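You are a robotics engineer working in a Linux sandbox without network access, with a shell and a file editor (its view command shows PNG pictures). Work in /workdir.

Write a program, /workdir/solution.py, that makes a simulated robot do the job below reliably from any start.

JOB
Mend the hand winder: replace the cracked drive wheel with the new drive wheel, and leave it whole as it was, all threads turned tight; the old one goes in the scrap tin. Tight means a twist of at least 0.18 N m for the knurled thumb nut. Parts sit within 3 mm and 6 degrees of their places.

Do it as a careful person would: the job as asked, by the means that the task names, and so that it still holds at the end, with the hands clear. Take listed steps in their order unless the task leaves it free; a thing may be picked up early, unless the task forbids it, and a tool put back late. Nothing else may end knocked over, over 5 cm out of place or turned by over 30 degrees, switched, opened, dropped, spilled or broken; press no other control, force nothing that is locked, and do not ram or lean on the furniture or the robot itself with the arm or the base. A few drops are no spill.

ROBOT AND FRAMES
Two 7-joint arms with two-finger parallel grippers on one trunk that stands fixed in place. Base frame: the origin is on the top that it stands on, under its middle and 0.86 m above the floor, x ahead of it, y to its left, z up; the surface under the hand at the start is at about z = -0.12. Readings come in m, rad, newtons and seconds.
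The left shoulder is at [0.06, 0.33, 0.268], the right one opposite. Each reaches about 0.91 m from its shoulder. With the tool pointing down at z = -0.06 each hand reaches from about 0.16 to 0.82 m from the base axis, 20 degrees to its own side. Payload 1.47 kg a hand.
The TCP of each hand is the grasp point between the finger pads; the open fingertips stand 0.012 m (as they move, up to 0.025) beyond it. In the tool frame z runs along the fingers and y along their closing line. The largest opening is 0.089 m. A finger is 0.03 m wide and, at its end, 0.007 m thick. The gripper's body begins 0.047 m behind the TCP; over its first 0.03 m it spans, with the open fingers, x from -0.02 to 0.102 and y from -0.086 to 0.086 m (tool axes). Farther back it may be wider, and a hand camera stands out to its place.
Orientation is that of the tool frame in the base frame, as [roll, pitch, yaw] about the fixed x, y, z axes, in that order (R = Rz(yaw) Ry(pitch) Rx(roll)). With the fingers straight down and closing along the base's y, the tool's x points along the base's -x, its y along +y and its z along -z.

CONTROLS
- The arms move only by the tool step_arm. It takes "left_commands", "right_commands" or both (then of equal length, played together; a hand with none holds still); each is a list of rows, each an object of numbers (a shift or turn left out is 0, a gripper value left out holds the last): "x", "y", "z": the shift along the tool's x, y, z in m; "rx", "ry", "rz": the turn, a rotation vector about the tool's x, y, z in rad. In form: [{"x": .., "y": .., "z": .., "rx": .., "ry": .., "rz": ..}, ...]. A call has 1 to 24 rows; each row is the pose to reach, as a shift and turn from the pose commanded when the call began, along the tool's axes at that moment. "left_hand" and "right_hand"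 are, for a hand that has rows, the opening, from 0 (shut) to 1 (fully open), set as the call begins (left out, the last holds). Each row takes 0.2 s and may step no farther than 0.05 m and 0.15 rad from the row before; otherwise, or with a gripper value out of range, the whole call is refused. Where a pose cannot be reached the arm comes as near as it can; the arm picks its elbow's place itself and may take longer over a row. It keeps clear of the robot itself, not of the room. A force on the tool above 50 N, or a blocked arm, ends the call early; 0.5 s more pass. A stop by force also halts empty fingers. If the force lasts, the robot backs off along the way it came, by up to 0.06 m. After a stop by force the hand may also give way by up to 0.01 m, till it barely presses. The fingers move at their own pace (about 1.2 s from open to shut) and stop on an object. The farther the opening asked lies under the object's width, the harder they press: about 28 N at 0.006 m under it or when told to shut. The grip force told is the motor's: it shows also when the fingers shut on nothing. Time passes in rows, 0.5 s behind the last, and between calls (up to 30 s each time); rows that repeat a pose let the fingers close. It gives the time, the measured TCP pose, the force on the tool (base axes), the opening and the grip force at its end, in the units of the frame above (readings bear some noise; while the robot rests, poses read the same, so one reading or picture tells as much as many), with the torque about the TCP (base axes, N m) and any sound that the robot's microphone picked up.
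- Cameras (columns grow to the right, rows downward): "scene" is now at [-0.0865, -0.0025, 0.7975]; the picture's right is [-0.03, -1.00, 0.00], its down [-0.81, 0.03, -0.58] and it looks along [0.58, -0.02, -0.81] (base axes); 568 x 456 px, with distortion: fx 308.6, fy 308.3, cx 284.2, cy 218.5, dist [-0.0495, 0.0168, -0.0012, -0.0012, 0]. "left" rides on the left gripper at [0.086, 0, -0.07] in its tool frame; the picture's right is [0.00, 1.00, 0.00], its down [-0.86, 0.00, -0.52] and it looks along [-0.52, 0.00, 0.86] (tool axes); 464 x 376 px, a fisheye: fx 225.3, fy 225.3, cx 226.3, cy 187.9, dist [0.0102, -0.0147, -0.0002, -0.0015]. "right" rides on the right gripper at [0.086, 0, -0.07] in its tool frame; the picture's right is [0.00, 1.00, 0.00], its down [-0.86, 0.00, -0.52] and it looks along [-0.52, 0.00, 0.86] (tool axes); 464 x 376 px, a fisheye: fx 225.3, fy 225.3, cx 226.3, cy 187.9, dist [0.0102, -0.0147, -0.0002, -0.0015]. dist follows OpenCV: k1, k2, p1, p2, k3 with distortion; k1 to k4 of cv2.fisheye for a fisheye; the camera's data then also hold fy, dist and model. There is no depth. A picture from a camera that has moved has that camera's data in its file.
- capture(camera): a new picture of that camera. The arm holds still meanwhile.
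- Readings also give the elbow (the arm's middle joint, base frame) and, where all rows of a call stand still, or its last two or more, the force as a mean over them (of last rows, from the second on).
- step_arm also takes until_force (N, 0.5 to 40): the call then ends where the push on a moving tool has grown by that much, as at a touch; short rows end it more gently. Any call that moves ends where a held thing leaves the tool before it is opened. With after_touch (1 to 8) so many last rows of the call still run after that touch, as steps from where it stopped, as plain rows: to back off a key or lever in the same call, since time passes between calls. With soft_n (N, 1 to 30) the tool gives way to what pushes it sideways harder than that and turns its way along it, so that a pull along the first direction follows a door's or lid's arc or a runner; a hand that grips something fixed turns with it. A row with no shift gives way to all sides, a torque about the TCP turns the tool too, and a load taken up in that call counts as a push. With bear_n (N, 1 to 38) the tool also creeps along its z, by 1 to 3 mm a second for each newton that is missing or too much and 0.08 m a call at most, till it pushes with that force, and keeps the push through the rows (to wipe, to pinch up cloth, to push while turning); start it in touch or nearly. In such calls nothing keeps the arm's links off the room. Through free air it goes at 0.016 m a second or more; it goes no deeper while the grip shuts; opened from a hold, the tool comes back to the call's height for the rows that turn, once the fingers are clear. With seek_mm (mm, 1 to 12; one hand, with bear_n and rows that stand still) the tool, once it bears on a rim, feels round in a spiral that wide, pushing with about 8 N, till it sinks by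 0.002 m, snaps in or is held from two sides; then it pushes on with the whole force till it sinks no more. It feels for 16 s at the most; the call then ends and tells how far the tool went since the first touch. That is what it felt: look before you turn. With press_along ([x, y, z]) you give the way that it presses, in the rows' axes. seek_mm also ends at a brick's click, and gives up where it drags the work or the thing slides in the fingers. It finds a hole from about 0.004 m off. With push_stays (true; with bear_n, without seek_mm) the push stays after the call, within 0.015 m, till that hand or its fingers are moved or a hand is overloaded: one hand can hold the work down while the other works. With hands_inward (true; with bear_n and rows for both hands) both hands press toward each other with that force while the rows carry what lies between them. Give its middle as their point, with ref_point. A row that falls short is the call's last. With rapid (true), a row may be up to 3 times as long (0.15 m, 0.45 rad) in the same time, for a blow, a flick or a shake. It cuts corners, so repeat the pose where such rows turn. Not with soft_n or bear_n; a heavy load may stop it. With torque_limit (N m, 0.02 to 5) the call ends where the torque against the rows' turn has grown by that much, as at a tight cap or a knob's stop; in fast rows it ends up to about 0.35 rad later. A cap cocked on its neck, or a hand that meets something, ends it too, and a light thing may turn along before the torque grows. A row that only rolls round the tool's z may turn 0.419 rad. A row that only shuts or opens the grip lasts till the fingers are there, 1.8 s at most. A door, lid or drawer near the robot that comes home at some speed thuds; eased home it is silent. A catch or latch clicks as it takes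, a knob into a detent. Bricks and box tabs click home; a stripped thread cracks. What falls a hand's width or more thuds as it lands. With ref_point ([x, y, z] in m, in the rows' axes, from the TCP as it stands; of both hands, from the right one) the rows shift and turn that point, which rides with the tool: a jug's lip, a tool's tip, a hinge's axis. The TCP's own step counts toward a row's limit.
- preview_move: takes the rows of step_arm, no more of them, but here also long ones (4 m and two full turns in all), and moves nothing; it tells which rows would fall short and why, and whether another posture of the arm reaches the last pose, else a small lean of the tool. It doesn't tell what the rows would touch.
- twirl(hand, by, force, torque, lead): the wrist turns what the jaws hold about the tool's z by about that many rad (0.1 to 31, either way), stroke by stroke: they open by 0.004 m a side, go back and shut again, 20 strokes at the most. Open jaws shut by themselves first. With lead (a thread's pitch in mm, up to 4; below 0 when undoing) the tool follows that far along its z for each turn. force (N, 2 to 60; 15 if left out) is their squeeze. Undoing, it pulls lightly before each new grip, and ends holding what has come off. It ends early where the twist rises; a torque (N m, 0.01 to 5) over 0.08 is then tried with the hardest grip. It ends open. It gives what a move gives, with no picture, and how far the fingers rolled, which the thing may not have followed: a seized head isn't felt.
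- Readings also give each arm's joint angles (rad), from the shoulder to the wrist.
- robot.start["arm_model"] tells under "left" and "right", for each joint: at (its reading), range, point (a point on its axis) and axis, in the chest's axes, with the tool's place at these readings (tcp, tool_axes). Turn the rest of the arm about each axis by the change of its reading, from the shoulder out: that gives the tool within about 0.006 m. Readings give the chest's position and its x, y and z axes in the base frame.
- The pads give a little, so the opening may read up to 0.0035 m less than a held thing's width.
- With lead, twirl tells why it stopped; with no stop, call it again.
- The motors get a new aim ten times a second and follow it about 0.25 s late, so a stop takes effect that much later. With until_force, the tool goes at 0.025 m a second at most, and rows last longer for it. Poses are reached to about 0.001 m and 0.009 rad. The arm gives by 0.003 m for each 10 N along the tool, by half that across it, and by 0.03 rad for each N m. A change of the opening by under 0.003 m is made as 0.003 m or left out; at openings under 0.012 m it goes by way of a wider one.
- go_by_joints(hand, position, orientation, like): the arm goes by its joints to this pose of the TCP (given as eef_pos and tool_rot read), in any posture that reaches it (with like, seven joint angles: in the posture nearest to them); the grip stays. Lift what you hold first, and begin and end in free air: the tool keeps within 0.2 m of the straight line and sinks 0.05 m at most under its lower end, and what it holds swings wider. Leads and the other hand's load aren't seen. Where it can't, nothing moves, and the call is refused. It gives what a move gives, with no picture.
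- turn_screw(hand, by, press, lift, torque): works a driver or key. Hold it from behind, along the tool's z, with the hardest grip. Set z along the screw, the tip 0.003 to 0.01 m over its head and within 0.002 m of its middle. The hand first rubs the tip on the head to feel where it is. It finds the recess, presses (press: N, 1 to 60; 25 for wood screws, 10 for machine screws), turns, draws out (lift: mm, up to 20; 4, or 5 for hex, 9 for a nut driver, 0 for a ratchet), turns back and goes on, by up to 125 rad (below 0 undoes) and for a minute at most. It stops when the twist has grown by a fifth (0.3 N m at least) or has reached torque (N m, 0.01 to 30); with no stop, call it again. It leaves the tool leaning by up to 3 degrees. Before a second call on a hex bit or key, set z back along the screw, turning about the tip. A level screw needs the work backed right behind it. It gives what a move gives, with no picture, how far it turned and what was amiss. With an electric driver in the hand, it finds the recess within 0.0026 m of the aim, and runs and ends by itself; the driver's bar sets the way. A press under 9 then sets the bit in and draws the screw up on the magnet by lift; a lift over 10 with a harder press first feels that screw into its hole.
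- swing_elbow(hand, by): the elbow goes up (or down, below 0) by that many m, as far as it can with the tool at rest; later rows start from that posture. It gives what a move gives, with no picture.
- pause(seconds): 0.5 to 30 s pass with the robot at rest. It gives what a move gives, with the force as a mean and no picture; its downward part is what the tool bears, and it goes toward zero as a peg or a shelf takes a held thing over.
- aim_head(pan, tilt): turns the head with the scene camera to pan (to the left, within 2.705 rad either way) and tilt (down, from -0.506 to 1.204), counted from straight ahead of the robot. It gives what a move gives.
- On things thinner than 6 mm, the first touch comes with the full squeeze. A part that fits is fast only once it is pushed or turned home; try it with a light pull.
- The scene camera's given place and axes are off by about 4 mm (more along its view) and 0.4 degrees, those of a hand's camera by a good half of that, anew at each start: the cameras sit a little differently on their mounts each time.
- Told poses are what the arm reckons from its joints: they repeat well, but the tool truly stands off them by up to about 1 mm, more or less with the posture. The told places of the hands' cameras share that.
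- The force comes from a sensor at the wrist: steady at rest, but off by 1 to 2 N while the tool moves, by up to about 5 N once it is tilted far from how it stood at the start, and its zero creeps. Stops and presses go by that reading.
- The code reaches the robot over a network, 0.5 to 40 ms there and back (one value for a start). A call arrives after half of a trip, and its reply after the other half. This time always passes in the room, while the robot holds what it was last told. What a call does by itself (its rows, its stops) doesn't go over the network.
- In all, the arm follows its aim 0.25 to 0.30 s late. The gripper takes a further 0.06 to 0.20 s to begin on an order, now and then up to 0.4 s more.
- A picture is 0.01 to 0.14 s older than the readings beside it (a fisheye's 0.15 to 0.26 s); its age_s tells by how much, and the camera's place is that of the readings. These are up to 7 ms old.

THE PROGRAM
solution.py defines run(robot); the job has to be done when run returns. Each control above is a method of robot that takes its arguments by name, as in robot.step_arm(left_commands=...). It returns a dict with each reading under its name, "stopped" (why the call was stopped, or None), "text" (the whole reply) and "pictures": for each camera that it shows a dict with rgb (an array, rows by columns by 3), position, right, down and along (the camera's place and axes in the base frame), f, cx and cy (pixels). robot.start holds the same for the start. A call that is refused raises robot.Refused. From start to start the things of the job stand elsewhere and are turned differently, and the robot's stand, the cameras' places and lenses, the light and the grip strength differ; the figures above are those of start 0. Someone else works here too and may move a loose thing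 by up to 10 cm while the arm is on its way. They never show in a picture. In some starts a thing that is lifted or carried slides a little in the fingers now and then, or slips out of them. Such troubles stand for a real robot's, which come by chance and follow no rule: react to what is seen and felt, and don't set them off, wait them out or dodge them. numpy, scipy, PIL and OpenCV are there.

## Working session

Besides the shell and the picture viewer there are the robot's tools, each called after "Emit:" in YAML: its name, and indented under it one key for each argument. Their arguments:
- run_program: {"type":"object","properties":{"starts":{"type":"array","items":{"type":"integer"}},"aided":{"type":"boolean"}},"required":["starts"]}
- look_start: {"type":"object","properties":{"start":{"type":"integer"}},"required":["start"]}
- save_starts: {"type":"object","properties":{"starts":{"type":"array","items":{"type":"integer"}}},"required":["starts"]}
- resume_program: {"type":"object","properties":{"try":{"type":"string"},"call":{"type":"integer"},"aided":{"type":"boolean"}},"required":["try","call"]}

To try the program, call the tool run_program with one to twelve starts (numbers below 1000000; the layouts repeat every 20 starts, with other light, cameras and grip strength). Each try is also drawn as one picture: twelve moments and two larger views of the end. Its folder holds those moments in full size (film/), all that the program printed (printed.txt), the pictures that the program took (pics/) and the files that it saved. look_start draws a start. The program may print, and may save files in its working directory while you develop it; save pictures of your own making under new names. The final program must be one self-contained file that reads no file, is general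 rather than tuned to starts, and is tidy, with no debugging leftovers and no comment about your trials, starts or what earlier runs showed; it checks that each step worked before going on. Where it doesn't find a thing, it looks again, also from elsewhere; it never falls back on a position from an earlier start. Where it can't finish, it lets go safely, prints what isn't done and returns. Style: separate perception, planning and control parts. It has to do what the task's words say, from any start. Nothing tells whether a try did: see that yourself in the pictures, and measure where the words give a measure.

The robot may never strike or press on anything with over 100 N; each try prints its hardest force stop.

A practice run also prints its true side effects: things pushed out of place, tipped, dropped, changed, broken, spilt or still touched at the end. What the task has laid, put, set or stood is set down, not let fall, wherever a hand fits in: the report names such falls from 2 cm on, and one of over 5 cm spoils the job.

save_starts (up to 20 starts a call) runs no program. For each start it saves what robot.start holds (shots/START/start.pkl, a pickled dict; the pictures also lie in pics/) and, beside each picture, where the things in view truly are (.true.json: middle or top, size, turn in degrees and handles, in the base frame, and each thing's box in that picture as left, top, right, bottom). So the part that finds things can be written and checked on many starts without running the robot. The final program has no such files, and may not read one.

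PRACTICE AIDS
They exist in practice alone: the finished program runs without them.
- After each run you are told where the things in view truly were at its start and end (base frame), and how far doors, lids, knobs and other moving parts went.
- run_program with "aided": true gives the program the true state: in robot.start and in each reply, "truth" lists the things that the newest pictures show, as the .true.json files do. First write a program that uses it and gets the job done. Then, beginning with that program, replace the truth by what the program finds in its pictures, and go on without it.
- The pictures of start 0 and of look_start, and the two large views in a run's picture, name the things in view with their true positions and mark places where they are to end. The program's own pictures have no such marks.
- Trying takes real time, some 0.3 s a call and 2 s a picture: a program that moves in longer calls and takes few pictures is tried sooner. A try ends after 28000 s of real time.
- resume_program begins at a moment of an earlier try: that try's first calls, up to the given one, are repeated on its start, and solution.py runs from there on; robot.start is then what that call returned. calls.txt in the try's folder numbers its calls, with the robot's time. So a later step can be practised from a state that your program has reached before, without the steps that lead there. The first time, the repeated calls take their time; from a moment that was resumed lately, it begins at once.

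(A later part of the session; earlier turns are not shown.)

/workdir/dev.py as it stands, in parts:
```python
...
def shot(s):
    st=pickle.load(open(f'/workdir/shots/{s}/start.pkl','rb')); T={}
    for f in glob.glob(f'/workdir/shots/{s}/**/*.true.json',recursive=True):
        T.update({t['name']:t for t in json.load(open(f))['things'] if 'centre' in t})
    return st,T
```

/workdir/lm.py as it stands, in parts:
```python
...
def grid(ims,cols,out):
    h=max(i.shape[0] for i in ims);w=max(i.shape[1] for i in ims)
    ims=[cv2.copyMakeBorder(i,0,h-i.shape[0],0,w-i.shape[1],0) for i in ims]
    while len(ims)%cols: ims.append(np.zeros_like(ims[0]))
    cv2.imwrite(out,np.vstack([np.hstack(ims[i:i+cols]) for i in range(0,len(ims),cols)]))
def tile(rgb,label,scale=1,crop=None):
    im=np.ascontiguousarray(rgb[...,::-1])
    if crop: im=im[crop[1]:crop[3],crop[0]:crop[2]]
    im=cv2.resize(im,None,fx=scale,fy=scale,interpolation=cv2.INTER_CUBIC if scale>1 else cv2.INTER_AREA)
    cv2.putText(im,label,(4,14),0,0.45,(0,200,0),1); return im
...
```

```bash
cd /workdir; cat src/c_cam.py src/d_fit.py src/e_find.py
```

```text
# ======================================================================================
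# Perception
# ======================================================================================

def ramp(value, low, high):
    return np.clip((value - low) / (high - low), 0, 1)


class View:
    """One picture, with its lens and the pose of the camera that took it."""

    def __init__(self, picture, tool=None, gap=None):
        self.rgb = picture["rgb"].astype(np.float32)
        self.focal = np.array([picture["f"], picture.get("fy", picture["f"])])
        self.middle = np.array([picture["cx"], picture["cy"]])
        self.dist = np.array(picture.get("dist", np.zeros(5)), float)
        self.fisheye = picture.get("model") == "fisheye"
        axes = np.column_stack([picture[k] for k in ("right", "down", "along")])
        self.told = frame(picture["position"], turn(rotvec(axes)))
        self.pose, self.tool, self.gap = self.told, tool, gap

    def remount(self, mount):
        """Correct a hand camera's pose by its mount's error: a shift and turn in tool axes."""
        self.pose = nudged(self.told, mount, self.tool)
        return self

    @property
    def eye(self):
        return self.pose[:3, 3]

    def project(self, points):
        local = (np.asarray(points) - self.eye) @ self.pose[:3, :3]
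        if self.fisheye:
            off_axis = np.maximum(np.linalg.norm(local[..., :2], axis=-1), 1e-9)
            angle = np.arctan2(off_axis, local[..., 2])
            bent = angle * np.polyval([*self.dist[3::-1], 1], angle ** 2)
            return local[..., :2] * (bent / off_axis)[..., None] * self.focal + self.middle
        x, y = (np.clip(local[..., k] / np.maximum(local[..., 2], 1e-6), -2, 2) for k in (0, 1))
        k1, k2, p1, p2, k3 = self.dist
        r2 = x * x + y * y
        scale = np.polyval([k3, k2, k1, 1], r2)
        return np.stack([x * scale + 2 * p1 * x * y + p2 * (r2 + 2 * x * x),
                         y * scale + 2 * p2 * x * y + p1 * (r2 + 2 * y * y)], -1) * self.focal + self.middle

    def rays(self, pixels):
        flat = (np.asarray(pixels, float).reshape(-1, 2) - self.middle) / self.focal
        if self.fisheye:
            bent = np.maximum(np.linalg.norm(flat, axis=1), 1e-9)
            angle = bent
            for _ in range(4):
                angle = bent / np.polyval([*self.dist[3::-1], 1], angle ** 2)
            local = np.c_[flat * (np.sin(angle) / bent)[:, None], np.cos(angle)]
        else:
            flat = cv2.undistortPoints(flat[:, None], np.eye(3), self.dist)[:, 0]
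            local = unit(np.c_[flat, np.ones(len(flat))])
        return local @ self.pose[:3, :3].T

    def on_level(self, pixels, z):
        rays = self.rays(pixels)
        return self.eye + rays * ((z - self.eye[2]) / np.minimum(rays[:, 2], -1e-3))[:, None]

    def shows(self, pixels):
        """Which pixels lie well inside the picture, and off the gripper's own body."""
        rows, columns = self.rgb.shape[:2]
        inside = np.all((pixels > 4) & (pixels < [columns - 5, rows - 5]), axis=-1)
        if self.fisheye:
            flat = (pixels - self.middle) / self.focal
            inside &= (np.linalg.norm(flat, axis=-1) < 0.98) & (flat[..., 1] < 0.53)
        return inside

    def fingers(self):
        """The hand's own fingers, as bodies that hide things from its camera."""
        return [] if self.tool is None else [Body(finger_solids(self.gap), self.tool)]

    def sample(self, image, pixels):
        """The image's values at pixel places given in an array of any shape."""
        places = np.moveaxis(pixels[..., ::-1], -1, 0)
        planes = np.moveaxis(np.atleast_3d(image), -1, 0)
        return np.stack([ndimage.map_coordinates(p, places, order=1, mode="nearest") for p in planes], -1)

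    @cached_property
    def likeness(self):
        """For each of the parts' colours, how like it each pixel is (0 to 1)."""
        red, green, blue = np.moveaxis(np.log(cv2.GaussianBlur(self.rgb, (0, 0), 0.7) + 8), -1, 0)
        warm, yellow = red - green, green - blue
        for within in (0.25, 0.15, 0.1):    # take the light's own cast from what is nearly grey
            plain = (np.hypot(warm, yellow) < within) & (green > 4.3) & (red < 5.53)
            if plain.sum() > 500:
                warm, yellow = warm - np.median(warm[plain]), yellow - np.median(yellow[plain])
        grey = ramp(np.hypot(warm, yellow), 0.38, 0.2)
        return {"blue": ramp(-warm - yellow, 0.15, 0.35) * ramp(yellow, -0.55, -0.35),
                "red": ramp(warm, 0.32, 0.55),
                "brass": ramp(yellow - warm, 0.08, 0.28) * ramp(yellow, 0.15, 0.35),
                "brown": ramp(warm, 0.12, 0.3),
                "dark": grey * ramp(green - np.percentile(green, 70), -0.25, -0.6),
                "grey": grey}

    @cached_property
    def edges(self):
        """For each of eight directions, how clear an edge across it lies near each pixel."""
        smooth = np.sqrt(cv2.GaussianBlur(self.rgb, (0, 0), 0.8))
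        down, right = np.gradient(smooth, axis=(0, 1))
        maps = []
        for angle in np.arange(8) * np.pi / 8:
            across = np.linalg.norm(np.cos(angle) * right + np.sin(angle) * down, axis=2)
            along = np.linalg.norm(np.cos(angle) * down - np.sin(angle) * right, axis=2)
            maps.append(cv2.GaussianBlur(ramp(across - along, 0.05, 0.5), (0, 0), 0.8))
        return np.array(maps)


@dataclass
class Body:
    """Rigidly joined solids at a pose, which a fit may change by about `slack`."""
    solids: list
    pose: np.ndarray
    slack: tuple = None    # shifts along and turns about its own axes; None if it only hides
    support: float = 0.0   # share of its outline that the last fit found in the pictures

    @property
    def top(self):
        return max(apply(self.pose, [*s.at, z])[2] for s in self.solids for z in (s.bottom, s.top))

    def beside(self, points):
        """How far each point lies outside the body's footprint."""
        local = apply(inverse(self.pose), points)
        return np.min([solid.beside(local) for solid in self.solids], axis=0)


def outline_seen(view, body, others):
    """A body's unhidden outline: points and normals in its frame, and the solid of each."""
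    eye = apply(inverse(body.pose), view.eye)
    contours = [solid.contour(eye) for solid in body.solids]
    points, normals = (np.vstack(part) for part in zip(*contours))
    owner = np.repeat(np.arange(len(contours)), [len(c[0]) for c in contours])
    sight = apply(body.pose, points + 0.0005 * normals) - view.eye
    distance = np.linalg.norm(sight, axis=1)
    seen = view.shows(view.project(view.eye + sight))
    for other in [body, *others, *view.fingers()]:
        eye, rays = apply(inverse(other.pose), view.eye), unit(sight) @ other.pose[:3, :3]
        for k, solid in enumerate(other.solids):
            own = (owner == k) & (other is body and not solid.holes)
            seen &= own | (solid.hit(eye, rays) > distance - 0.002)
    return points[seen], normals[seen], owner[seen]


def in_picture(view, pose, points, normals):
    """Outline points as pixels, with the direction across the outline in the picture."""
    pixels = view.project(apply(pose, points))
    return pixels, unit(view.project(apply(pose, points + 0.0002 * normals)) - pixels)


def nearest_edges(view, pixels, across, reach):
    """For each pixel the offset to the likeliest colour edge across it, and its clearness."""
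    step = 0.5
    offsets = np.arange(-reach - 2, reach + 2.1, step)
    profile = view.sample(view.rgb, pixels[:, None] + offsets[:, None] * across[:, None])
    slope = np.linalg.norm(ndimage.gaussian_filter1d(profile, 1.2, axis=1, order=1), axis=2) / step
    before, here, after = slope[:, :-2], slope[:, 1:-1], slope[:, 2:]
    peak = (here >= before) & (here > after) & (np.abs(offsets[1:-1]) <= reach)
    merit = peak * np.sqrt(here) * np.exp(-(offsets[1:-1] / reach) ** 2)
    best = np.arange(len(pixels)), merit.argmax(axis=1)
    between = 0.5 * (before - after)[best] / np.minimum((before - 2 * here + after)[best], -1e-6)
    clearness = peak[best] * np.clip((here[best] - 4) / 16, 0, 1)
    offset = offsets[1:-1][best[1]] + step * np.clip(between, -1, 1)
    # A bright side glows a little into a dark one.
    inner, outer = (view.sample(view.rgb, pixels + (offset + k)[:, None] * across).mean(axis=1)
                    for k in (-2, 2))
    return offset - 0.45 * (inner - outer) / (inner + outer + 20), clearness


def edge_offsets(view, body, others, reach):
    """Outline points in the base frame, how a shift of each shows, and where its edge lies."""
    points, normals, _ = outline_seen(view, body, others)
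    pixels, across = in_picture(view, body.pose, points, normals)
    points = apply(body.pose, points)
    effect = np.stack([np.sum((view.project(points + 1e-5 * axis) - pixels) * across, axis=1) / 1e-5
                       for axis in np.eye(3)], axis=1)
    return (points, effect, *nearest_edges(view, pixels, across, reach))


def effect_of_step(levers, effect, axes):
    """How points' edges move with a shift along and a turn about the axes of a pose."""
    return np.c_[effect @ axes[:3, :3], np.cross(levers, effect) @ axes[:3, :3]]


MOUNT_SLACK = np.array([0.002] * 3 + [0.004] * 3)


def fit(views, bodies, reaches=(5, 4, 3, 2, 2), mount=None):
    """Move the bodies till their outlines lie on the pictures' edges.

    With `mount` the error of the camera's mount is fitted too, in place.
    """
    free = [b for b in bodies if b.slack is not None]
    slack = np.maximum(np.concatenate([b.slack for b in free] + [MOUNT_SLACK]), 1e-7)
    change = np.concatenate([np.zeros(6 * len(free)), np.zeros(6) if mount is None else mount])
    for reach in reaches:
        rows, offsets, clearness, owner = [], [], [], []
        for view in views:
            for k, body in enumerate(free):
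                points, effect, offset, clear = edge_offsets(
                    view, body, [b for b in bodies if b is not body], reach)
                row = np.zeros((len(points), len(slack)))
                row[:, 6 * k:6 * k + 6] = effect_of_step(points - body.pose[:3, 3], effect, body.pose)
                if mount is not None:
                    row[:, -6:] = -effect_of_step(points - view.eye, effect, view.tool)
                for pile, more in zip((rows, offsets, clearness, owner),
                                      (row, offset, clear, np.full(len(points), k))):
                    pile.append(more)
        rows, offsets, clearness, owner = map(np.concatenate, (rows, offsets, clearness, owner))
        step = np.zeros(len(slack))
        for width in (reach, reach / 2, reach / 4):
            weight = 0.5 * clearness / (1 + ((offsets - rows @ step) / width) ** 2) ** 2
            step = np.linalg.solve((rows.T * weight) @ rows + np.diag(slack ** -2),
                                   (rows.T * weight) @ offsets - change / slack ** 2)
        change += step
        found = (clearness > 0.2) & (np.abs(offsets - rows @ step) < 1.0)
        for k, body in enumerate(free):
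            body.pose = nudged(body.pose, step[6 * k:6 * k + 6], body.pose)
            body.support = found[owner == k].sum() / max(np.sum(owner == k), 15)
        if mount is not None:
            mount += step[-6:]
            for view in views:
                view.remount(mount)


def lattice(radius, spacing):
    """Level shifts that cover a square about the origin."""
    steps = np.arange(-round(radius / spacing), round(radius / spacing) + 1) * spacing
    return np.array([(x, y, 0.0) for x in steps for y in steps])


def match(view, body, others, shifts):
    """For each level shift of the body, how well its edges and colours match (0 to 1)."""
    points, normals, owner = outline_seen(view, body, others)
    if len(points) < 20:
        return np.zeros(len(shifts))
    some = np.linspace(0, len(points) - 1, min(len(points), 70)).astype(int)
    points, owner = points[some], owner[some]
    _, across = in_picture(view, body.pose, points, normals[some])
    pixels = view.project(apply(body.pose, points) + shifts[:, None])
    last = np.array(view.rgb.shape[1::-1]) - 1
    (columns, rows), (inner_columns, inner_rows) = (
        np.moveaxis(np.clip(np.rint(p), 0, last).astype(int), -1, 0)
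        for p in (pixels, pixels - (2.5 if view.fisheye else 1.5) * across))
    direction = np.rint(np.arctan2(across[:, 1], across[:, 0]) * 8 / np.pi).astype(int) % 8
    colour = np.empty(rows.shape)
    for k in set(owner):
        on = owner == k
        colour[:, on] = view.likeness[body.solids[k].colour][inner_rows[:, on], inner_columns[:, on]]
    edge = view.edges[direction, rows, columns]
    return np.mean(view.shows(pixels) * (0.15 + 0.85 * colour) * (0.2 + 0.8 * edge), axis=1)


def search(view, solids, guesses, radius, others=(), allowed=None):
    """The best match of the solids within `radius` of any guessed pose: (score, pose)."""
    best = 0.0, guesses[0]
    for guess in guesses:
        distance = np.linalg.norm(guess[:3, 3] - view.eye)
        cell = min(radius, 0.08 * distance)
        shifts = lattice(cell, 1.5 * distance / view.focal[0])
        for centre in lattice(radius - 0.01 * cell, 2 * cell):
            pose = shifted(guess, centre)
            scores = match(view, Body(solids, pose), others, shifts)
            if allowed:
                scores *= allowed(pose[:3, 3] + shifts)
            if scores.max() > best[0]:
                best = scores.max(), shifted(pose, shifts[scores.argmax()])
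    return best


def turned(pose, angles):
    """The pose turned in place about the vertical by each of the angles."""
    return [frame(pose[:3, 3], turn(UP * angle) @ pose[:3, :3]) for angle in angles]


def find_winder(view, solids):
    """The whole winder anywhere within the arms' reach, found by its blue base."""
    count, labels = cv2.connectedComponents((view.likeness["blue"] > 0.5).astype(np.uint8))
    sizes = np.bincount(labels.ravel())
    found = []
    for label in [k for k in np.argsort(-sizes) if k > 0 and sizes[k] > 40][:12]:
        pixels = np.argwhere(labels == label)[:, ::-1]
        guesses = []
        for level in np.arange(-0.35, 0.25, 0.05):
            points = view.on_level(pixels, level + 0.01)
            way = np.linalg.svd(points - points.mean(axis=0), full_matrices=False)[2][0]
            if 0.12 < np.ptp(points @ way) < 0.28 and np.linalg.norm(points.mean(axis=0)) < 1.0:
                guess = upright(points.mean(axis=0) - 0.01 * UP, np.arctan2(way[1], way[0]))
                guesses += turned(guess, [k + side for k in (-0.12, 0, 0.12) for side in (0, np.pi)])
        if guesses:
            body = Body(solids, search(view, solids, guesses, 0.06)[1], (0.03, 0.03, 0.05, 0, 0, 0.2))
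            fit([view], [body], (3, 3, 2, 2, 2))
            found.append((match(view, body, (), np.zeros((1, 3)))[0], body.pose))
    return max(found, key=lambda f: f[0], default=(0.0, None))
```

```bash
cd /workdir; cat src/f_bench.py src/g_plan.py
```

```text
def circle(count):
    return np.arange(count) * 2 * np.pi / count


STANDING = (0.004, 0.004, 0, 0, 0, 0.08)      # slack of a thing that stands on a known level
PLAY = (0.0007, 0.0007, 0, 0, 0, 0.005)       # slack of a part on its seat
LEANING = (0.004, 0.004, 0.003, 0.2, 0.2, 0)  # slack of a wheel that hangs over an edge


class Bench:
    """What is known of the things on the bench, kept up to date from pictures."""

    def __init__(self):
        self.parts = winder_parts()
        self.winder = self.board = self.tin = None

    @property
    def level(self):
        return self.winder[2, 3]

    def seated_parts(self):
        return [p for p in self.parts.values() if p.seated]

    def winder_solids(self):
        return BASE + [s for p in self.seated_parts() for s in p.on_seat()]

    def loose_bodies(self, but=None):
        bodies = [Body(p.solids, p.pose) for p in self.parts.values()
                  if p is not but and not p.seated and p.pose is not None]
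        return bodies + ([] if self.tin is None or but is TIN else [Body(TIN, self.tin)])

    def bodies(self, but=None):
        """All that is known to stand on the bench or to be held, but for one thing."""
        return [Body(BASE, self.winder), *self.loose_bodies(but),
                *[Body(p.solids, p.pose) for p in self.seated_parts() if p is not but]]

    def move_winder(self, pose):
        self.winder = pose
        for part in self.seated_parts():
            part.pose = pose @ part.seat

    def off_board(self, points):
        """How far each point lies outside the board's edge; below 0 inside it."""
        return np.max(np.abs(apply(inverse(self.board), points)[..., :2]) - BOARD_HALF, axis=-1)

    def spot_winder(self, view):
        """Find the winder roughly, from afar."""
        score, pose = find_winder(view, self.winder_solids())
        if score > 0.45:
            self.move_winder(pose)
        return score > 0.45

    def range_winder(self, view):
        """Find the winder's place and height with a hand's camera."""
        solids = self.winder_solids()
        guesses = [guess for z in np.arange(-0.06, 0.061, 0.02)
                   for guess in turned(shifted(self.winder, z * UP), (-0.05, 0, 0.05))]
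        body = Body(solids, search(view, solids, guesses, 0.05)[1], (0.01, 0.01, 0.02, 0, 0, 0.1))
        fit([view], [body])
        if body.support > 0.6:
            self.move_winder(body.pose)
        return body.support > 0.6

    def calibrate(self, views):
        """The error of a hand camera's mount, from views of the winder all round; or None."""
        if not self.see_winder(views[0]):
            return None
        mount, body = np.zeros(6), Body(self.winder_solids(), self.winder, STANDING)
        fit(views, [body], (8, 6, 5, 4, 3, 2, 2), mount)
        self.move_winder(body.pose)
        return mount if body.support > 0.65 else None

    def see_winder(self, view):
        """Update the winder and the parts on it; False if the picture doesn't show it."""
        solids, others = self.winder_solids(), self.loose_bodies()
        for angles, radius in (((-0.04, 0, 0.04), 0.008), (circle(60), 0.12)):
            score, pose = search(view, solids, turned(self.winder, angles), radius, others)
            whole = Body(solids, pose, STANDING)
            fit([view], [whole, *others])
            if whole.support > 0.55 and score > 0.3:
                base = Body(BASE, whole.pose, PLAY)
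                seated = [Body(p.solids, whole.pose @ p.seat, PLAY) for p in self.seated_parts()]
                fit([view], [base, *seated, *others], (2, 2))
                self.winder = base.pose
                for part, body in zip(self.seated_parts(), seated):
                    part.pose = body.pose
                return True
        return False

    def height_over_seat(self, view, part):
        """How far a part stands above its seat; None if it isn't seen about there."""
        others, seat = self.bodies(part), self.winder @ part.seat
        guesses = [shifted(seat, z * UP) for z in np.arange(0, part.rim + 0.002, 0.002)]
        score, pose = search(view, part.solids, guesses, 0.001, others)
        body = Body(part.solids, pose, (0.0005, 0.0005, 0.003, 0, 0, 0.05))
        fit([view], [body, *others], (3, 2, 2))
        return body.pose[2, 3] - seat[2, 3] if body.support > 0.45 and score > 0.3 else None

    def vacant(self, others):
        """A test for places on or near the board that none of the other things takes up."""
        def test(points):
            clear = np.min([body.beside(points) for body in others], axis=0) > 0.008
            return clear & (self.off_board(points) < 0.1)
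        return test

    def see_layout(self, view):
        """Find the board, the tin and the new wheel in a head picture of the known winder."""
        solids = self.winder_solids()
        winder = Body(solids, search(view, solids, [self.winder], 0.03)[1], STANDING)
        fit([view], [winder], (2, 2, 2))
        view.pose = shifted(view.pose, self.winder[:3, 3] - winder.pose[:3, 3])
        board = Body(BOARD, search(view, BOARD, turned(self.winder, circle(120)[:60]), 0.07)[1],
                     (0.02, 0.02, 0, 0, 0, 0.05))
        fit([view], [board], (4, 3, 2, 2))
        if board.support < 0.45:
            return False
        self.board = board.pose
        return self.spot_tin(view) & self.spot_part(view, self.parts["new"])

    def spot_tin(self, view):
        others = self.bodies(TIN)
        score, pose = search(view, TIN, turned(self.board, circle(36)[:9]), 0.4, others,
                             lambda points: self.vacant(others)(points) & (self.off_board(points) < 0))
        if score > 0.6:
            self.tin = pose
        return score > 0.6

    def see_tin(self, view):
        others = self.bodies(TIN)
        for angles, radius in (((-0.1, 0, 0.1), 0.015), (circle(48)[:12], 0.13)):
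            score, pose = search(view, TIN, turned(self.tin, angles), radius, others,
                                 self.vacant([Body(BASE, self.winder)]))
            body = Body(TIN, pose, STANDING)
            fit([view], [body, *others])
            if score > 0.55 and body.support > 0.65:
                self.tin = body.pose
                return True
        return False

    def stances(self, part, pose):
        """The ways in which a part may stand upright on the board at a pose's place."""
        standing = upright([*pose[:2, 3], self.level], yaw_of(pose))
        if part.solids is PLATE:
            return turned(standing, circle(60)[:30] - np.pi / 2)
        return turned(standing, circle(16)) if part.solids is CRANK else [standing]

    def spot_part(self, view, part):
        """Find a loose part roughly, anywhere about the board, in a head picture."""
        others = self.bodies(part)
        centre = self.board if part.pose is None else frame(self.board[:3, 3], part.pose[:3, :3])
        score, pose = search(view, part.solids, self.stances(part, centre), 0.42, others,
                             self.vacant(others))
        if score > 0.3:
            part.pose = pose
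        return score > 0.3

    def see_part(self, view, part):
        """Update a loose part's pose; False if the picture doesn't show it."""
        others = self.bodies(part)
        for guesses, radius in (([part.pose], 0.015), (self.stances(part, part.pose), 0.13)):
            score, pose = search(view, part.solids, guesses, radius, others, self.vacant(others))
            body = Body(part.solids, pose, STANDING)
            if abs(self.off_board(pose[:3, 3])) < 0.03 and part.slim:
                body = self.over_the_edge(view, body, others)
            fit([view], [body, *others])
            if score > 0.3 and body.support > 0.5:
                part.pose = body.pose
                return True
        return False

    def over_the_edge(self, view, body, others):
        """A part near the board's edge, where it may lean or stand on the table."""
        place = body.pose[:3, 3]
        outward = unit(np.array([self.off_board(place + 0.001 * axis) - self.off_board(place)
                                 for axis in np.eye(3)]))
        guesses = [upright([*place[:2], self.level - drop]) for drop in (0, BOARD_THICK)]
        guesses += [frame([*place[:2], self.level - 0.002], turn(np.cross(UP, outward) * lean))
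                    for lean in (0.22, 0.33, 0.44)]
        pose = search(view, body.solids, guesses, 0.02, others)[1]
        return Body(body.solids, pose, LEANING if lean_of(pose) > 0.1 else STANDING)

    def see_held(self, view, part, sink):
        """A held part as the picture shows it, with `sink` as the slack of its height."""
        expected = view.tool @ part.in_hand
        body = Body(part.solids, expected, (0.002, 0.002, sink, 0.02, 0.02, 0.1))
        fit([view], [body], (6, 5, 4, 3, 2, 2))
        return body


# ======================================================================================
# Planning
# ======================================================================================

FINGERS_DOWN = np.diag([1.0, -1.0, -1.0])
WRIST = 0.247          # from the TCP back to the wrist
ROOM_A_SIDE = 0.010    # between an open finger and the part


def hand_down(position, yaw, pitch=0.0):
    """A tool pose with its camera toward `yaw`; `pitch` lifts the camera's side."""
    return frame(position, turn(UP * yaw) @ FINGERS_DOWN @ turn([0, pitch, 0]))


def wrist_from(shoulder, tool):
    return tool[:3, 3] - WRIST * tool[:3, 2] - shoulder


def bearing(shoulder, tool):
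    out = wrist_from(shoulder, tool)
    return np.arctan2(out[1], out[0])


def roll_at(shoulder, tool):
    """How far the hand's camera is turned from straight away from the shoulder."""
    return wrap(yaw_of(tool) - bearing(shoulder, tool))


def strain(shoulder, tool):
    """How awkward a tool pose is for the arm; infinite if it is out of reach."""
    out = wrist_from(shoulder, tool)
    distance, roll = np.linalg.norm(out[:2]), abs(roll_at(shoulder, tool))
    stretch = np.hypot(distance - 0.076, out[2])
    if stretch > 0.635 or distance < 0.19 or roll > 2.6:
        return np.inf
    lean = np.arccos(np.clip(-tool[2, 2], -1, 1))
    return (4 * ramp(stretch, 0.56, 0.635) ** 2 + 4 * ramp(distance, 0.3, 0.19) ** 2
            + 0.6 * (roll / 2.6) ** 4 + 2 * lean)


def hand_underside(gap):
    """Points on the faces of the hand that look down, in the tool's frame."""
    boxes = [(s.at, s.half, s.top - 0.001) for s in finger_solids(gap)]
    boxes.append(((0.041, 0), (0.061, 0.086), -0.047))
    return np.array([(at[0] + x, at[1] + y, z) for at, half, z in boxes
                     for x in np.linspace(-half[0], half[0], int(half[0] / 0.006) + 2)
                     for y in np.linspace(-half[1], half[1], int(half[1] / 0.006) + 2)])


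def crowding(bench, obstacles, hand):
    """How near points of a hand come to things or to what stands beyond the board."""
    nearest = 1.0
    for body in obstacles:
        if np.linalg.norm(hand.mean(axis=0) - body.pose[:3, 3]) < 0.3:
            local = apply(inverse(body.pose), hand)
            for solid in body.solids:
                above = np.maximum(local[:, 2] - solid.top, 0)
                nearest = min(nearest, np.hypot(solid.beside(local), 4 * above).min())
    if nearest < 0.003:
        return np.inf
    return 5 * ramp(nearest, 0.015, 0) ** 2 + 15 * max(bench.off_board(hand).max(), 0)


def grips(part):
    """Tool poses, in the part's frame, in which the fingers can take it."""
    reach = fingertip(part.width) - 0.01
    for yaw in circle(2 if part.solids is PLATE else 24):
        for pitch in (0, 0.2, 0.4, 0.6) if part.slim else (0,):
            pads = hand_down((0, 0, part.tips + 0.01), yaw, pitch)
            yield shifted(pads, -reach * pads[:3, 2])


def hand_cost(bench, shoulder, part, tool, obstacles):
    cost = strain(shoulder, tool)
    if np.isfinite(cost):
        cost += crowding(bench, obstacles, apply(tool, hand_underside(part.width + 2 * ROOM_A_SIDE)))
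    return cost


def seat_poses(bench, part):
    seat = bench.winder @ part.seat
    return [seat] if part.keeps_turn else turned(seat, circle(24))


def best_pose(bench, shoulder, part, grip, poses, obstacles=None):
    """Of several poses for a held part, the easiest for the hand: (cost, pose)."""
    obstacles = bench.bodies(part) if obstacles is None else obstacles
    costs = [hand_cost(bench, shoulder, part, pose @ grip, obstacles)
             + 0.1 * abs(np.sin(yaw_of(pose @ grip) - yaw_of(bench.winder))) for pose in poses]
    return min(costs), poses[int(np.argmin(costs))]


def best_grip(bench, shoulder, part, targets=()):
    """The easiest grip that suits a part where it is and at one of its targets: (cost, grip)."""
    options = sorted(((best_pose(bench, shoulder, part, grip, [part.pose])[0], k, grip)
                      for k, grip in enumerate(grips(part))), key=lambda option: option[:2])
    best = np.inf, None
    for cost, _, grip in options:
        if cost < best[0]:
            cost += best_pose(bench, shoulder, part, grip, targets)[0] if targets else 0
            best = (cost, grip) if cost < best[0] else best
    return best


def footprint(part):
    return np.vstack([np.c_[s.outline()[0][::4], np.zeros(len(s.outline()[0][::4]))]
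                      for s in part.solids])


def free_spot(bench, shoulder, part, grip, reserved=()):
    """A pose on the board at which a part held in this grip can be set down; or None."""
    obstacles = bench.bodies(part) + list(reserved)
    outline = footprint(part)
    places = apply(bench.board, lattice(BOARD_HALF[0], 0.02))
    places = places[bench.off_board(places) < -0.03]
    places[:, 2] = bench.level
    options = []
    for k, angle in enumerate(circle(4)):
        axes = upright((0, 0, 0), yaw_of(bench.winder) + angle)
        points = apply(axes, outline) + places[:, None]
        room = np.min([body.beside(points) for body in obstacles], axis=(0, 2))
        inside = -bench.off_board(points).max(axis=1)
        for place, a, b in zip(places, room, inside):
            if a > 0.02 and b > 0.012:
                pose = shifted(axes, place)
                cost = (4 * ramp(a, 0.055, 0.02) ** 2 + ramp(b, 0.04, 0.012) + 0.2 * (k > 0)
                        + 2 * apart(pose, bench.winder))
                options.append((cost + strain(shoulder, pose @ grip), cost, pose))
    best = np.inf, None
    for least, cost, pose in sorted(options, key=lambda option: option[0]):
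        if least < best[0]:
            cost += hand_cost(bench, shoulder, part, pose @ grip, obstacles)
            best = (cost, pose) if cost < best[0] else best
    return best[1]


def safe_height(bench, tool, held=None):
    """The TCP's height at which the hand, and what it holds, passes over all things."""
    below = fingertip(0) + 0.016 * np.hypot(*tool[:2, 2])
    if held is not None:
        foot = apply(tool @ held.in_hand, footprint(held))[:, 2].min()
        below = max(below, tool[2, 3] - foot)
    return max(body.top for body in bench.bodies(held)) + 0.012 + below


def turning_place(bench, start, end):
    """A place between two poses at which the hand can swing round over the board."""
    middle = apply(inverse(bench.board), (start[:3, 3] + end[:3, 3]) / 2)
    middle[:2] = np.clip(middle[:2], 0.12 - BOARD_HALF, BOARD_HALF - 0.12)
    return apply(bench.board, middle)


def straight(start, end, step, swing=None):
    """Rows from one pose to another; `swing` tells which way round the vertical they turn."""
    swing = wrap(yaw_of(end) - yaw_of(start)) if swing is None else swing
    rest = rotvec(start[:3, :3].T @ turn(-swing * UP) @ end[:3, :3])
    shift = end[:3, 3] - start[:3, 3]
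    count = int(max(np.linalg.norm(shift) / step, (abs(swing) + np.linalg.norm(rest)) / 0.14)) + 1
    return [frame(start[:3, 3] + shift * t, turn(swing * t * UP) @ start[:3, :3] @ turn(rest * t))
            for t in np.arange(1, count + 1) / count]
```

```bash
cd /workdir; cat dev.py; cat t9.py; cat src/dc.py; cat lm.py
```

```text
import pickle,glob,os,sys
for f in sorted(glob.glob('/workdir/src/[a-x]_*.py')): exec(compile(open(f).read(),f,'exec'))
from lm import grid,tile
np.set_printoptions(precision=3,suppress=True,linewidth=170)
def load(run): return {e['name']:e for e in pickle.load(open(f'/workdir/runs/{run}/log.pkl','rb'))}
def view_of(e): return View(e['pic'],frame(e['p'],e['R']),e['gap']) if e['cam']!='scene' else View(e['pic'])
def view_pkl(fn):
    r=pickle.load(open(fn,'rb')); cam=list(r['pictures'])[0]
    return View(r['pictures'][cam],frame(r[cam+'_eef_pos'],Rotation.from_euler('xyz',r[cam+'_tool_rot']).as_matrix()),r[cam+'_finger_gap'])
def dots(im,px,crop,sc,col=(255,0,255),r=12):
    for u in px:
        q=(u-crop[:2]+0.5)*sc-0.5
        if np.all(np.abs(q)<5000): cv2.circle(im,(int(q[0]*16),int(q[1]*16)),r,col,-1,cv2.LINE_AA,4)
def draw(view,bodies,sc=3,crop=(90,10,370,290),label='',gain=1):
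    im=tile(np.clip(view.rgb*gain,0,255).astype(np.uint8),label,sc,crop); crop=crop or (0,0)
    for b in bodies:
        P,N,_=outline_seen(view,b,[o for o in bodies if o is not b])
        dots(im,view.project(apply(b.pose,P)),crop,sc)
    return im
from dataclasses import replace
def _mounted(solids,u,z): return [replace(s,bottom=s.bottom+z,top=s.top+z,at=(s.at[0]+u,s.at[1])) for s in solids]
_WS=[BASE,_mounted(OLD_WHEEL,-AXLE,0.018),_mounted(PLATE,0,0.04),_mounted(NUT,POST,0.048),_mounted(NUT,-POST,0.048),_mounted(CRANK,AXLE,0.05),_mounted(CORE,-AXLE,0.05)]
def WS(k): return sum(_WS[:k],[])
RUNS=[('012_start0',upright([0.568,-0.1,-0.112],-np.pi/2)),('012_start3',upright([0.568,-0.1,-0.112],-np.pi/2)),('012_start6',upright([0.332,0.1,0.008],np.pi/2)),('012_start13',upright([0.332,0.1,0.008],np.pi/2))]
def calib(L,tag,W,names=('hi','0','r0','r1','r2','r3')):
    vs=[view_of(L[f'cal{tag}_{n}']) for n in names]
    b=Body(WS(7 if tag=='A' else 5),W,(0.003,0.003,0.0,0.002,0.002,0.01)); m=np.zeros(6)
    fit(vs,[b],(6,5,4,3,2,2),m); return m,b,vs
import json
def shot(s):
    st=pickle.load(open(f'/workdir/shots/{s}/start.pkl','rb')); T={}
    for f in glob.glob(f'/workdir/shots/{s}/**/*.true.json',recursive=True):
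        T.update({t['name']:t for t in json.load(open(f))['things'] if 'centre' in t})
    return st,T
exec(open('dev.py').read())
import time
SH={'left':np.array([0.06,0.33,0.268]),'right':np.array([0.06,-0.33,0.268])}
ims=[]
for s in (map(int,sys.argv[1:]) if len(sys.argv)>1 else range(20)):
    st,T=shot(s); v=View(st['pictures']['scene']); t=time.time()
    B=Bench(); ok=B.spot_winder(v); z=T['winder base']['foot_top_z'][0]
    W=upright([*T['winder base']['centre'][:2],z],np.pi/2*np.sign(z)); e=(B.winder[:3,3]-W[:3,3])*1e3 if ok else None
    B.move_winder(W); ok2=B.see_layout(v); new=B.parts['new']
    print(s,ok,np.round(e),ok2,np.round((B.board[:2,3]-T['mending board']['centre'][:2])*1e3),np.round((B.tin[:2,3]-T['scrap tin']['centre'][:2])*1e3),None if new.pose is None else np.round((new.pose[:2,3]-T['drive wheel']['centre'][:2])*1e3),round(time.time()-t,1),flush=True)
    pickle.dump((B.winder,B.board,B.tin,new.pose),open(f'v/lay{s}.pkl','wb'))
import numpy as np, pickle
from scipy.spatial.transform import Rotation as Rot
def rz(a): return Rot.from_euler('z',a).as_matrix()
def ry(a): return Rot.from_euler('y',a).as_matrix()
def wrap(a): return (a+np.pi)%(2*np.pi)-np.pi
FLIP=np.diag([1.,-1,-1])
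def down(yaw,pitch=0): return rz(yaw)@FLIP@ry(pitch)
LOG=[]
class Arm:
    def __init__(s,robot,hand,st):
        s.r=robot;s.h=hand;s.st=st; s.sync()
        m=robot.start['arm_model'][hand]
        s.sh=np.array(m['point'][0])+robot.start['chest position']; s.sg=np.sign(m['axis'][6][2])
    def sync(s): s.cp=s.p;s.cR=s.R
    def upd(s,r): s.st.update(r); return s.st
    def g(s,k): return s.st[s.h+'_'+k]
    @property
    def p(s): return np.array(s.g('eef_pos'))
    @property
    def R(s): return Rot.from_euler('xyz',s.g('tool_rot')).as_matrix()
    @property
    def rho(s): return s.sg*s.g('joint angles')[6]
    def az(s,p): return np.arctan2(p[1]-s.sh[1],p[0]-s.sh[0])
    def play(s,poses,grip=None,**kw):
        for i in range(0,len(poses),24):
            ch=poses[i:i+24]
            rows=[dict(zip(['x','y','z','rx','ry','rz'],map(float,np.r_[s.cR.T@(p-s.cp),Rot.from_matrix(s.cR.T@R).as_rotvec()]))) for p,R in ch]
            a={s.h+'_commands':rows}
            if grip is not None: a[s.h+'_hand']=float(min(1,grip/0.0888))
            r=s.upd(s.r.step_arm(**a,**kw))
            s.cp,s.cR=ch[-1]
            if r['stopped']:
                s.sync()
                if 'as was asked' not in r['stopped']: print('STOP',s.h,r['time'],r['stopped'])
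                return r
        return r
    def line(s,p0,R0,p,R,step=0.04,turn=None):
        if turn is None: turn=0
        rv=Rot.from_matrix(R0.T@rz(-turn)@R).as_rotvec()
        n=max(1,int(np.ceil(max(np.linalg.norm(p-p0)/step,(np.linalg.norm(rv)+abs(turn))/0.14))))
        return [(p0+(p-p0)*k/n,rz(turn*k/n)@R0@Rot.from_rotvec(rv*k/n).as_matrix()) for k in range(1,n+1)]
    def go(s,p,R=None,step=0.04,hold=0,**kw):
        p=np.array(p,float); R=s.cR if R is None else R
        return s.play(s.line(s.cp,s.cR,p,R,step)+[(p,R)]*hold,**kw)
    def roll(s,a,hold=0,**kw):
        n=int(np.ceil(abs(a)/0.41))
        po=[(s.cp,s.cR@rz(a*k/n)) for k in range(1,n+1)]
        return s.play(po+po[-1:]*hold,**kw)
    def travel(s,p,R,z,**kw):
        p=np.array(p,float)
        if s.cp[2]<z-0.002: s.go([*s.cp[:2],z])
        yaw=np.arctan2(R[1,0],R[0,0]); y0=np.arctan2(s.cR[1,0],s.cR[0,0])
        rho=wrap(yaw-s.az(p)); want=rho-s.rho+wrap(s.az(p)-s.az(s.cp)); turn=want+wrap(yaw-y0-want)
        if abs(rho-s.rho)>0.7 and abs(turn)>0.7 and s.cR[2,2]<-0.99:
            s.roll(-(rho-s.rho))
            y1=np.arctan2(s.cR[1,0],s.cR[0,0]); turn=wrap(yaw-y1)
        top=np.array([*p[:2],max(z,p[2])])
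        return s.play(s.line(s.cp,s.cR,top,R,turn=turn)+s.line(top,R,p,R)+[(p,R)],**kw)
    def grip(s,gap): return s.play([(s.cp,s.cR)],grip=gap)
    def cap(s,name,cam=None):
        r=s.upd(s.r.capture(camera=cam or s.h)); c=cam or s.h
        LOG.append(dict(name=name,cam=c,pic=r['pictures'][c],p=s.p,R=s.R,gap=s.g('finger_gap'),truth=r.get('truth'),time=r['time'],cp=s.cp))
        for t in r.get('truth',[]):
            if 'centre' in t and 'size' in t: s.st.setdefault('T',{})[t['name']]=t
        return r
def run(robot):
    try: main(robot)
    finally: pickle.dump(LOG,open('log.pkl','wb'))
def main(robot):
    st=dict(robot.start); st['T']={t['name']:t for t in st['truth'] if 'centre' in t and 'size' in t}; T=st['T']
    L=Arm(robot,'left',st);Rr=Arm(robot,'right',st)
    W=np.array(T['winder base']['centre']); z0=T['winder base']['foot_top_z'][0]; sg=np.sign(W[1])
    U=np.array([0,sg,0.]); V=np.array([-sg,0,0.]); O=np.array([*W[:2],z0]); Z=np.array([0,0,1.])
    A,B=(L,Rr) if sg>0 else (Rr,L)
    def rest(a,first=False):
        s=1 if a.h=='left' else -1
        a.travel([0.36,s*0.48,z0+0.36],down(-s*np.pi/2),z0+0.36 if first else z0+0.3)
    rest(L,True);rest(Rr,True)
    A.cap('scene0','scene')
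    d=O-[-0.087,0,0.8]; robot.aim_head(pan=float(np.arctan2(d[1],d[0])),tilt=float(min(1.2,np.arctan2(-d[2],np.hypot(d[0],d[1])))))
    A.cap('scene1','scene')
    yaw=np.arctan2(-U[1],-U[0]); R=down(yaw)
    def calib(a,tag):
        a.travel(O+Z*0.22,R,z0+0.3); a.cap(tag+'_hi')
        a.go(O+Z*0.145,hold=1); a.cap(tag+'_0')
        r0=a.rho; done=0
        for k,rho in enumerate([-2.4,-0.8,0.8,2.4]):
            a.roll(-(rho-a.rho),hold=1); a.cap(f'{tag}_r{k}')
        a.roll(-(r0-a.rho)); a.go(O+Z*0.145,R)
    calib(A,'calA')
    core=O-U*0.0285
    A.go(core+Z*0.16,grip=0.0,hold=5); A.cap('shut'); A.go(core+Z*0.145); r=A.go(core+Z*0.13,step=0.001,until_force=2); print('touch core',A.p-O,A.g('contact_force'))
    def fine(a,p,tag):
        for k in range(3):
            e=a.p-p; print('   fine',tag,k,np.round(e*1e3,1))
            if k<2: a.go(a.cp-e*(1.0 if tag[0]=='c' else 0.6))
    def pick(a,name,p,R,h,w,tag):
        a.travel(p+Z*(h+0.06),R,z0+0.15,grip=w+0.02); a.cap(tag+'_look')
        t=T[name]; q=np.array([*t['centre'][:2],p[2]])
        if np.linalg.norm(q-p)>0.004: print('MOVED',name,q-p,t['tilt']); p=q; a.go(p+Z*(h+0.06),hold=1); a.cap(tag+'_look2')
        a.go(p+Z*h,hold=1); fine(a,p+Z*h,tag); a.cap(tag+'_at'); a.grip(0); a.cap(tag+'_grip')
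        print('gripped',tag,a.g('finger_gap'),a.g('grip_force'),a.g('contact_force')); rel(a,name)
        a.go(a.cp+Z*0.03,step=0.01); a.go([*a.cp[:2],z0+0.15]); a.cap(tag+'_up'); rel(a,name)
    def rel(a,name):
        t=T[name]; print('    rel',name,np.round(a.R.T@(np.array(t['centre'])-a.p)*1e3,1),t['yaw'],t['tilt'],a.g('finger_gap'),st['time'])
    def put(a,name,p,R,h,w,tag):
        a.travel(p+Z*(h+0.012),R,z0+0.15); a.cap(tag+'_over'); rel(a,name)
        a.go(p+Z*(h-0.006),step=0.003,until_force=3); print('put',tag,np.round(a.p-p-Z*h,4)); a.grip(w+0.02); a.go([*a.cp[:2],z0+0.15],hold=1); a.cap(tag+'_left')
    s1=O+U*0.25+V*0.03; s2=O+U*0.17+V*0.03
    A.go(core+Z*0.16,grip=0.05)
    pick(A,'winding core',core+Z*0.05,R,0.048,0.029,'core'); put(A,'winding core',s1,R,0.048,0.029,'core')
    pick(A,'hand crank',O+U*0.0285+Z*0.05,R,0.024,0.054,'krank'); put(A,'hand crank',s2,R,0.024,0.054,'krank')
    for k,s in enumerate([1,-1]):
        A.travel(O+U*0.09*s+Z*0.12,R,z0+0.12,grip=0.04); A.cap(f'nut{k}_look'); A.go(O+U*0.09*s+Z*0.077,hold=1); A.cap(f'nut{k}_at')
    A.go(A.cp+Z*0.06)
    pick(A,'hand crank',s2,R,0.024,0.054,'krank2'); put(A,'hand crank',s2+V*0.02,R,0.024,0.054,'krank2')
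    pick(A,'winding core',s1,R,0.048,0.029,'core2'); put(A,'winding core',s1+V*0.02,R,0.048,0.029,'core2')
    A.go(A.cp+Z*0.05,grip=0.09); rest(A)
    calib(B,'calB')
    tin=np.array([*T['scrap tin']['centre'][:2],z0])
    B.travel(tin+Z*0.15,R,z0+0.15); B.cap('tin')
    w=np.array([*T['drive wheel']['centre'][:2],z0]); dist=np.linalg.norm((w-B.sh)[:2]); print('wheel dist',dist)
    Rw=down(B.az(w),0.25) if dist>0.66 else down(B.az(w))
    print('tool z',Rw[:,2])
    pick(B,'drive wheel',w,Rw,0.050,0.03,'wheel'); put(B,'drive wheel',O-U*0.19+V*0.03,Rw,0.050,0.03,'wheel')
    rest(B); A.cap('scene2','scene')
import sys,pickle,numpy as np,cv2
def grid(ims,cols,out):
    h=max(i.shape[0] for i in ims);w=max(i.shape[1] for i in ims)
    ims=[cv2.copyMakeBorder(i,0,h-i.shape[0],0,w-i.shape[1],0) for i in ims]
    while len(ims)%cols: ims.append(np.zeros_like(ims[0]))
    cv2.imwrite(out,np.vstack([np.hstack(ims[i:i+cols]) for i in range(0,len(ims),cols)]))
def tile(rgb,label,scale=1,crop=None):
    im=np.ascontiguousarray(rgb[...,::-1])
    if crop: im=im[crop[1]:crop[3],crop[0]:crop[2]]
    im=cv2.resize(im,None,fx=scale,fy=scale,interpolation=cv2.INTER_CUBIC if scale>1 else cv2.INTER_AREA)
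    cv2.putText(im,label,(4,14),0,0.45,(0,200,0),1); return im
if __name__=='__main__':
    runs=sys.argv[1].split(','); names=sys.argv[2].split(','); sc=float(sys.argv[3]); ims=[]
    for r in runs:
        L={e['name']:e for e in pickle.load(open(f'runs/{r}/log.pkl','rb'))}
        for n in names: ims.append(tile(L[n]['pic']['rgb'],r+' '+n,sc*464/L[n]['pic']['rgb'].shape[1]))
    grid(ims,int(sys.argv[4]) if len(sys.argv)>4 else len(names),'v/a.png')
```

View /workdir/start0/pics/000_scene.png

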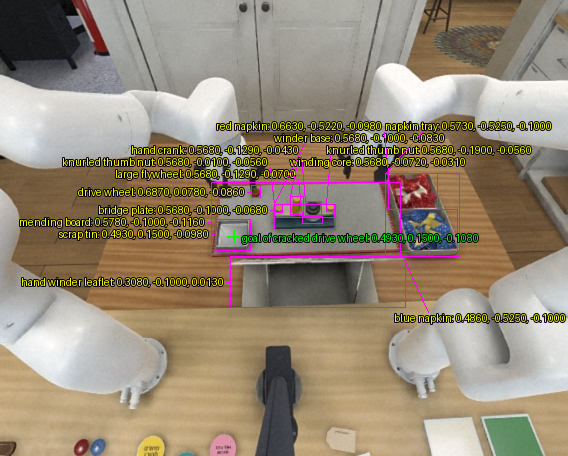

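```bash
cd /workdir; cat > t10.py <<'E'
exec(open('dev.py').read())
ims=[]
for s in (0,9,13,10,15,3):
    st,T=shot(s); ims.append(tile(st['pictures']['scene']['rgb'],str(s),1.3))
grid(ims,2,'v/a.png')
st,T=shot(9)
for k,t in T.items(): print(k,{a:b for a,b in t.items() if a in('centre','size','yaw','tilt')})
E
python t10.py
```

```text
large flywheel {'centre': [0.382, 0.129, 0.05], 'size': [0.076, 0.076, 0.047], 'yaw': -90.0, 'tilt': 0}
drive wheel {'centre': [0.2, -0.123, 0.031], 'size': [0.038, 0.038, 0.052], 'yaw': -33.0, 'tilt': 24}
bridge plate {'centre': [0.382, 0.1, 0.052], 'size': [0.208, 0.044, 0.008], 'yaw': -90.0, 'tilt': 0}
winding core {'centre': [0.382, 0.071, 0.089], 'size': [0.044, 0.042, 0.062], 'yaw': -90.0, 'tilt': 0}
knurled thumb nut {'centre': [0.382, 0.01, 0.064], 'size': [0.026, 0.026, 0.016], 'yaw': -90.0, 'tilt': 0}
hand crank {'centre': [0.382, 0.129, 0.077], 'size': [0.054, 0.054, 0.038], 'yaw': -90.0, 'tilt': 0}
cracked drive wheel {'centre': [0.382, 0.071, 0.052], 'size': [0.038, 0.038, 0.052], 'yaw': -90.0, 'tilt': 0}
scrap tin {'centre': [0.457, -0.15, 0.022], 'size': [0.11, 0.11, 0.028], 'yaw': -90.0, 'tilt': 0}
winder base {'centre': [0.382, 0.1, 0.037], 'size': [0.215, 0.1, 0.057], 'yaw': -90.0, 'tilt': 0}
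mending board {'centre': [0.372, 0.1, 0.004], 'size': [0.64, 0.32, 0.008], 'yaw': -90.0, 'tilt': 0}
hand winder leaflet {'centre': [0.646, 0.098, 0.133], 'size': [0.42, 0.193, 0.265], 'yaw': -89.0, 'tilt': 0}
blue napkin {'centre': [0.464, 0.525, 0.02]}
napkin tray {'centre': [0.377, 0.525, 0.02], 'size': [0.175, 0.35, 0.04], 'yaw': -90.0, 'tilt': 0}
red napkin {'centre': [0.287, 0.522, 0.022]}
```

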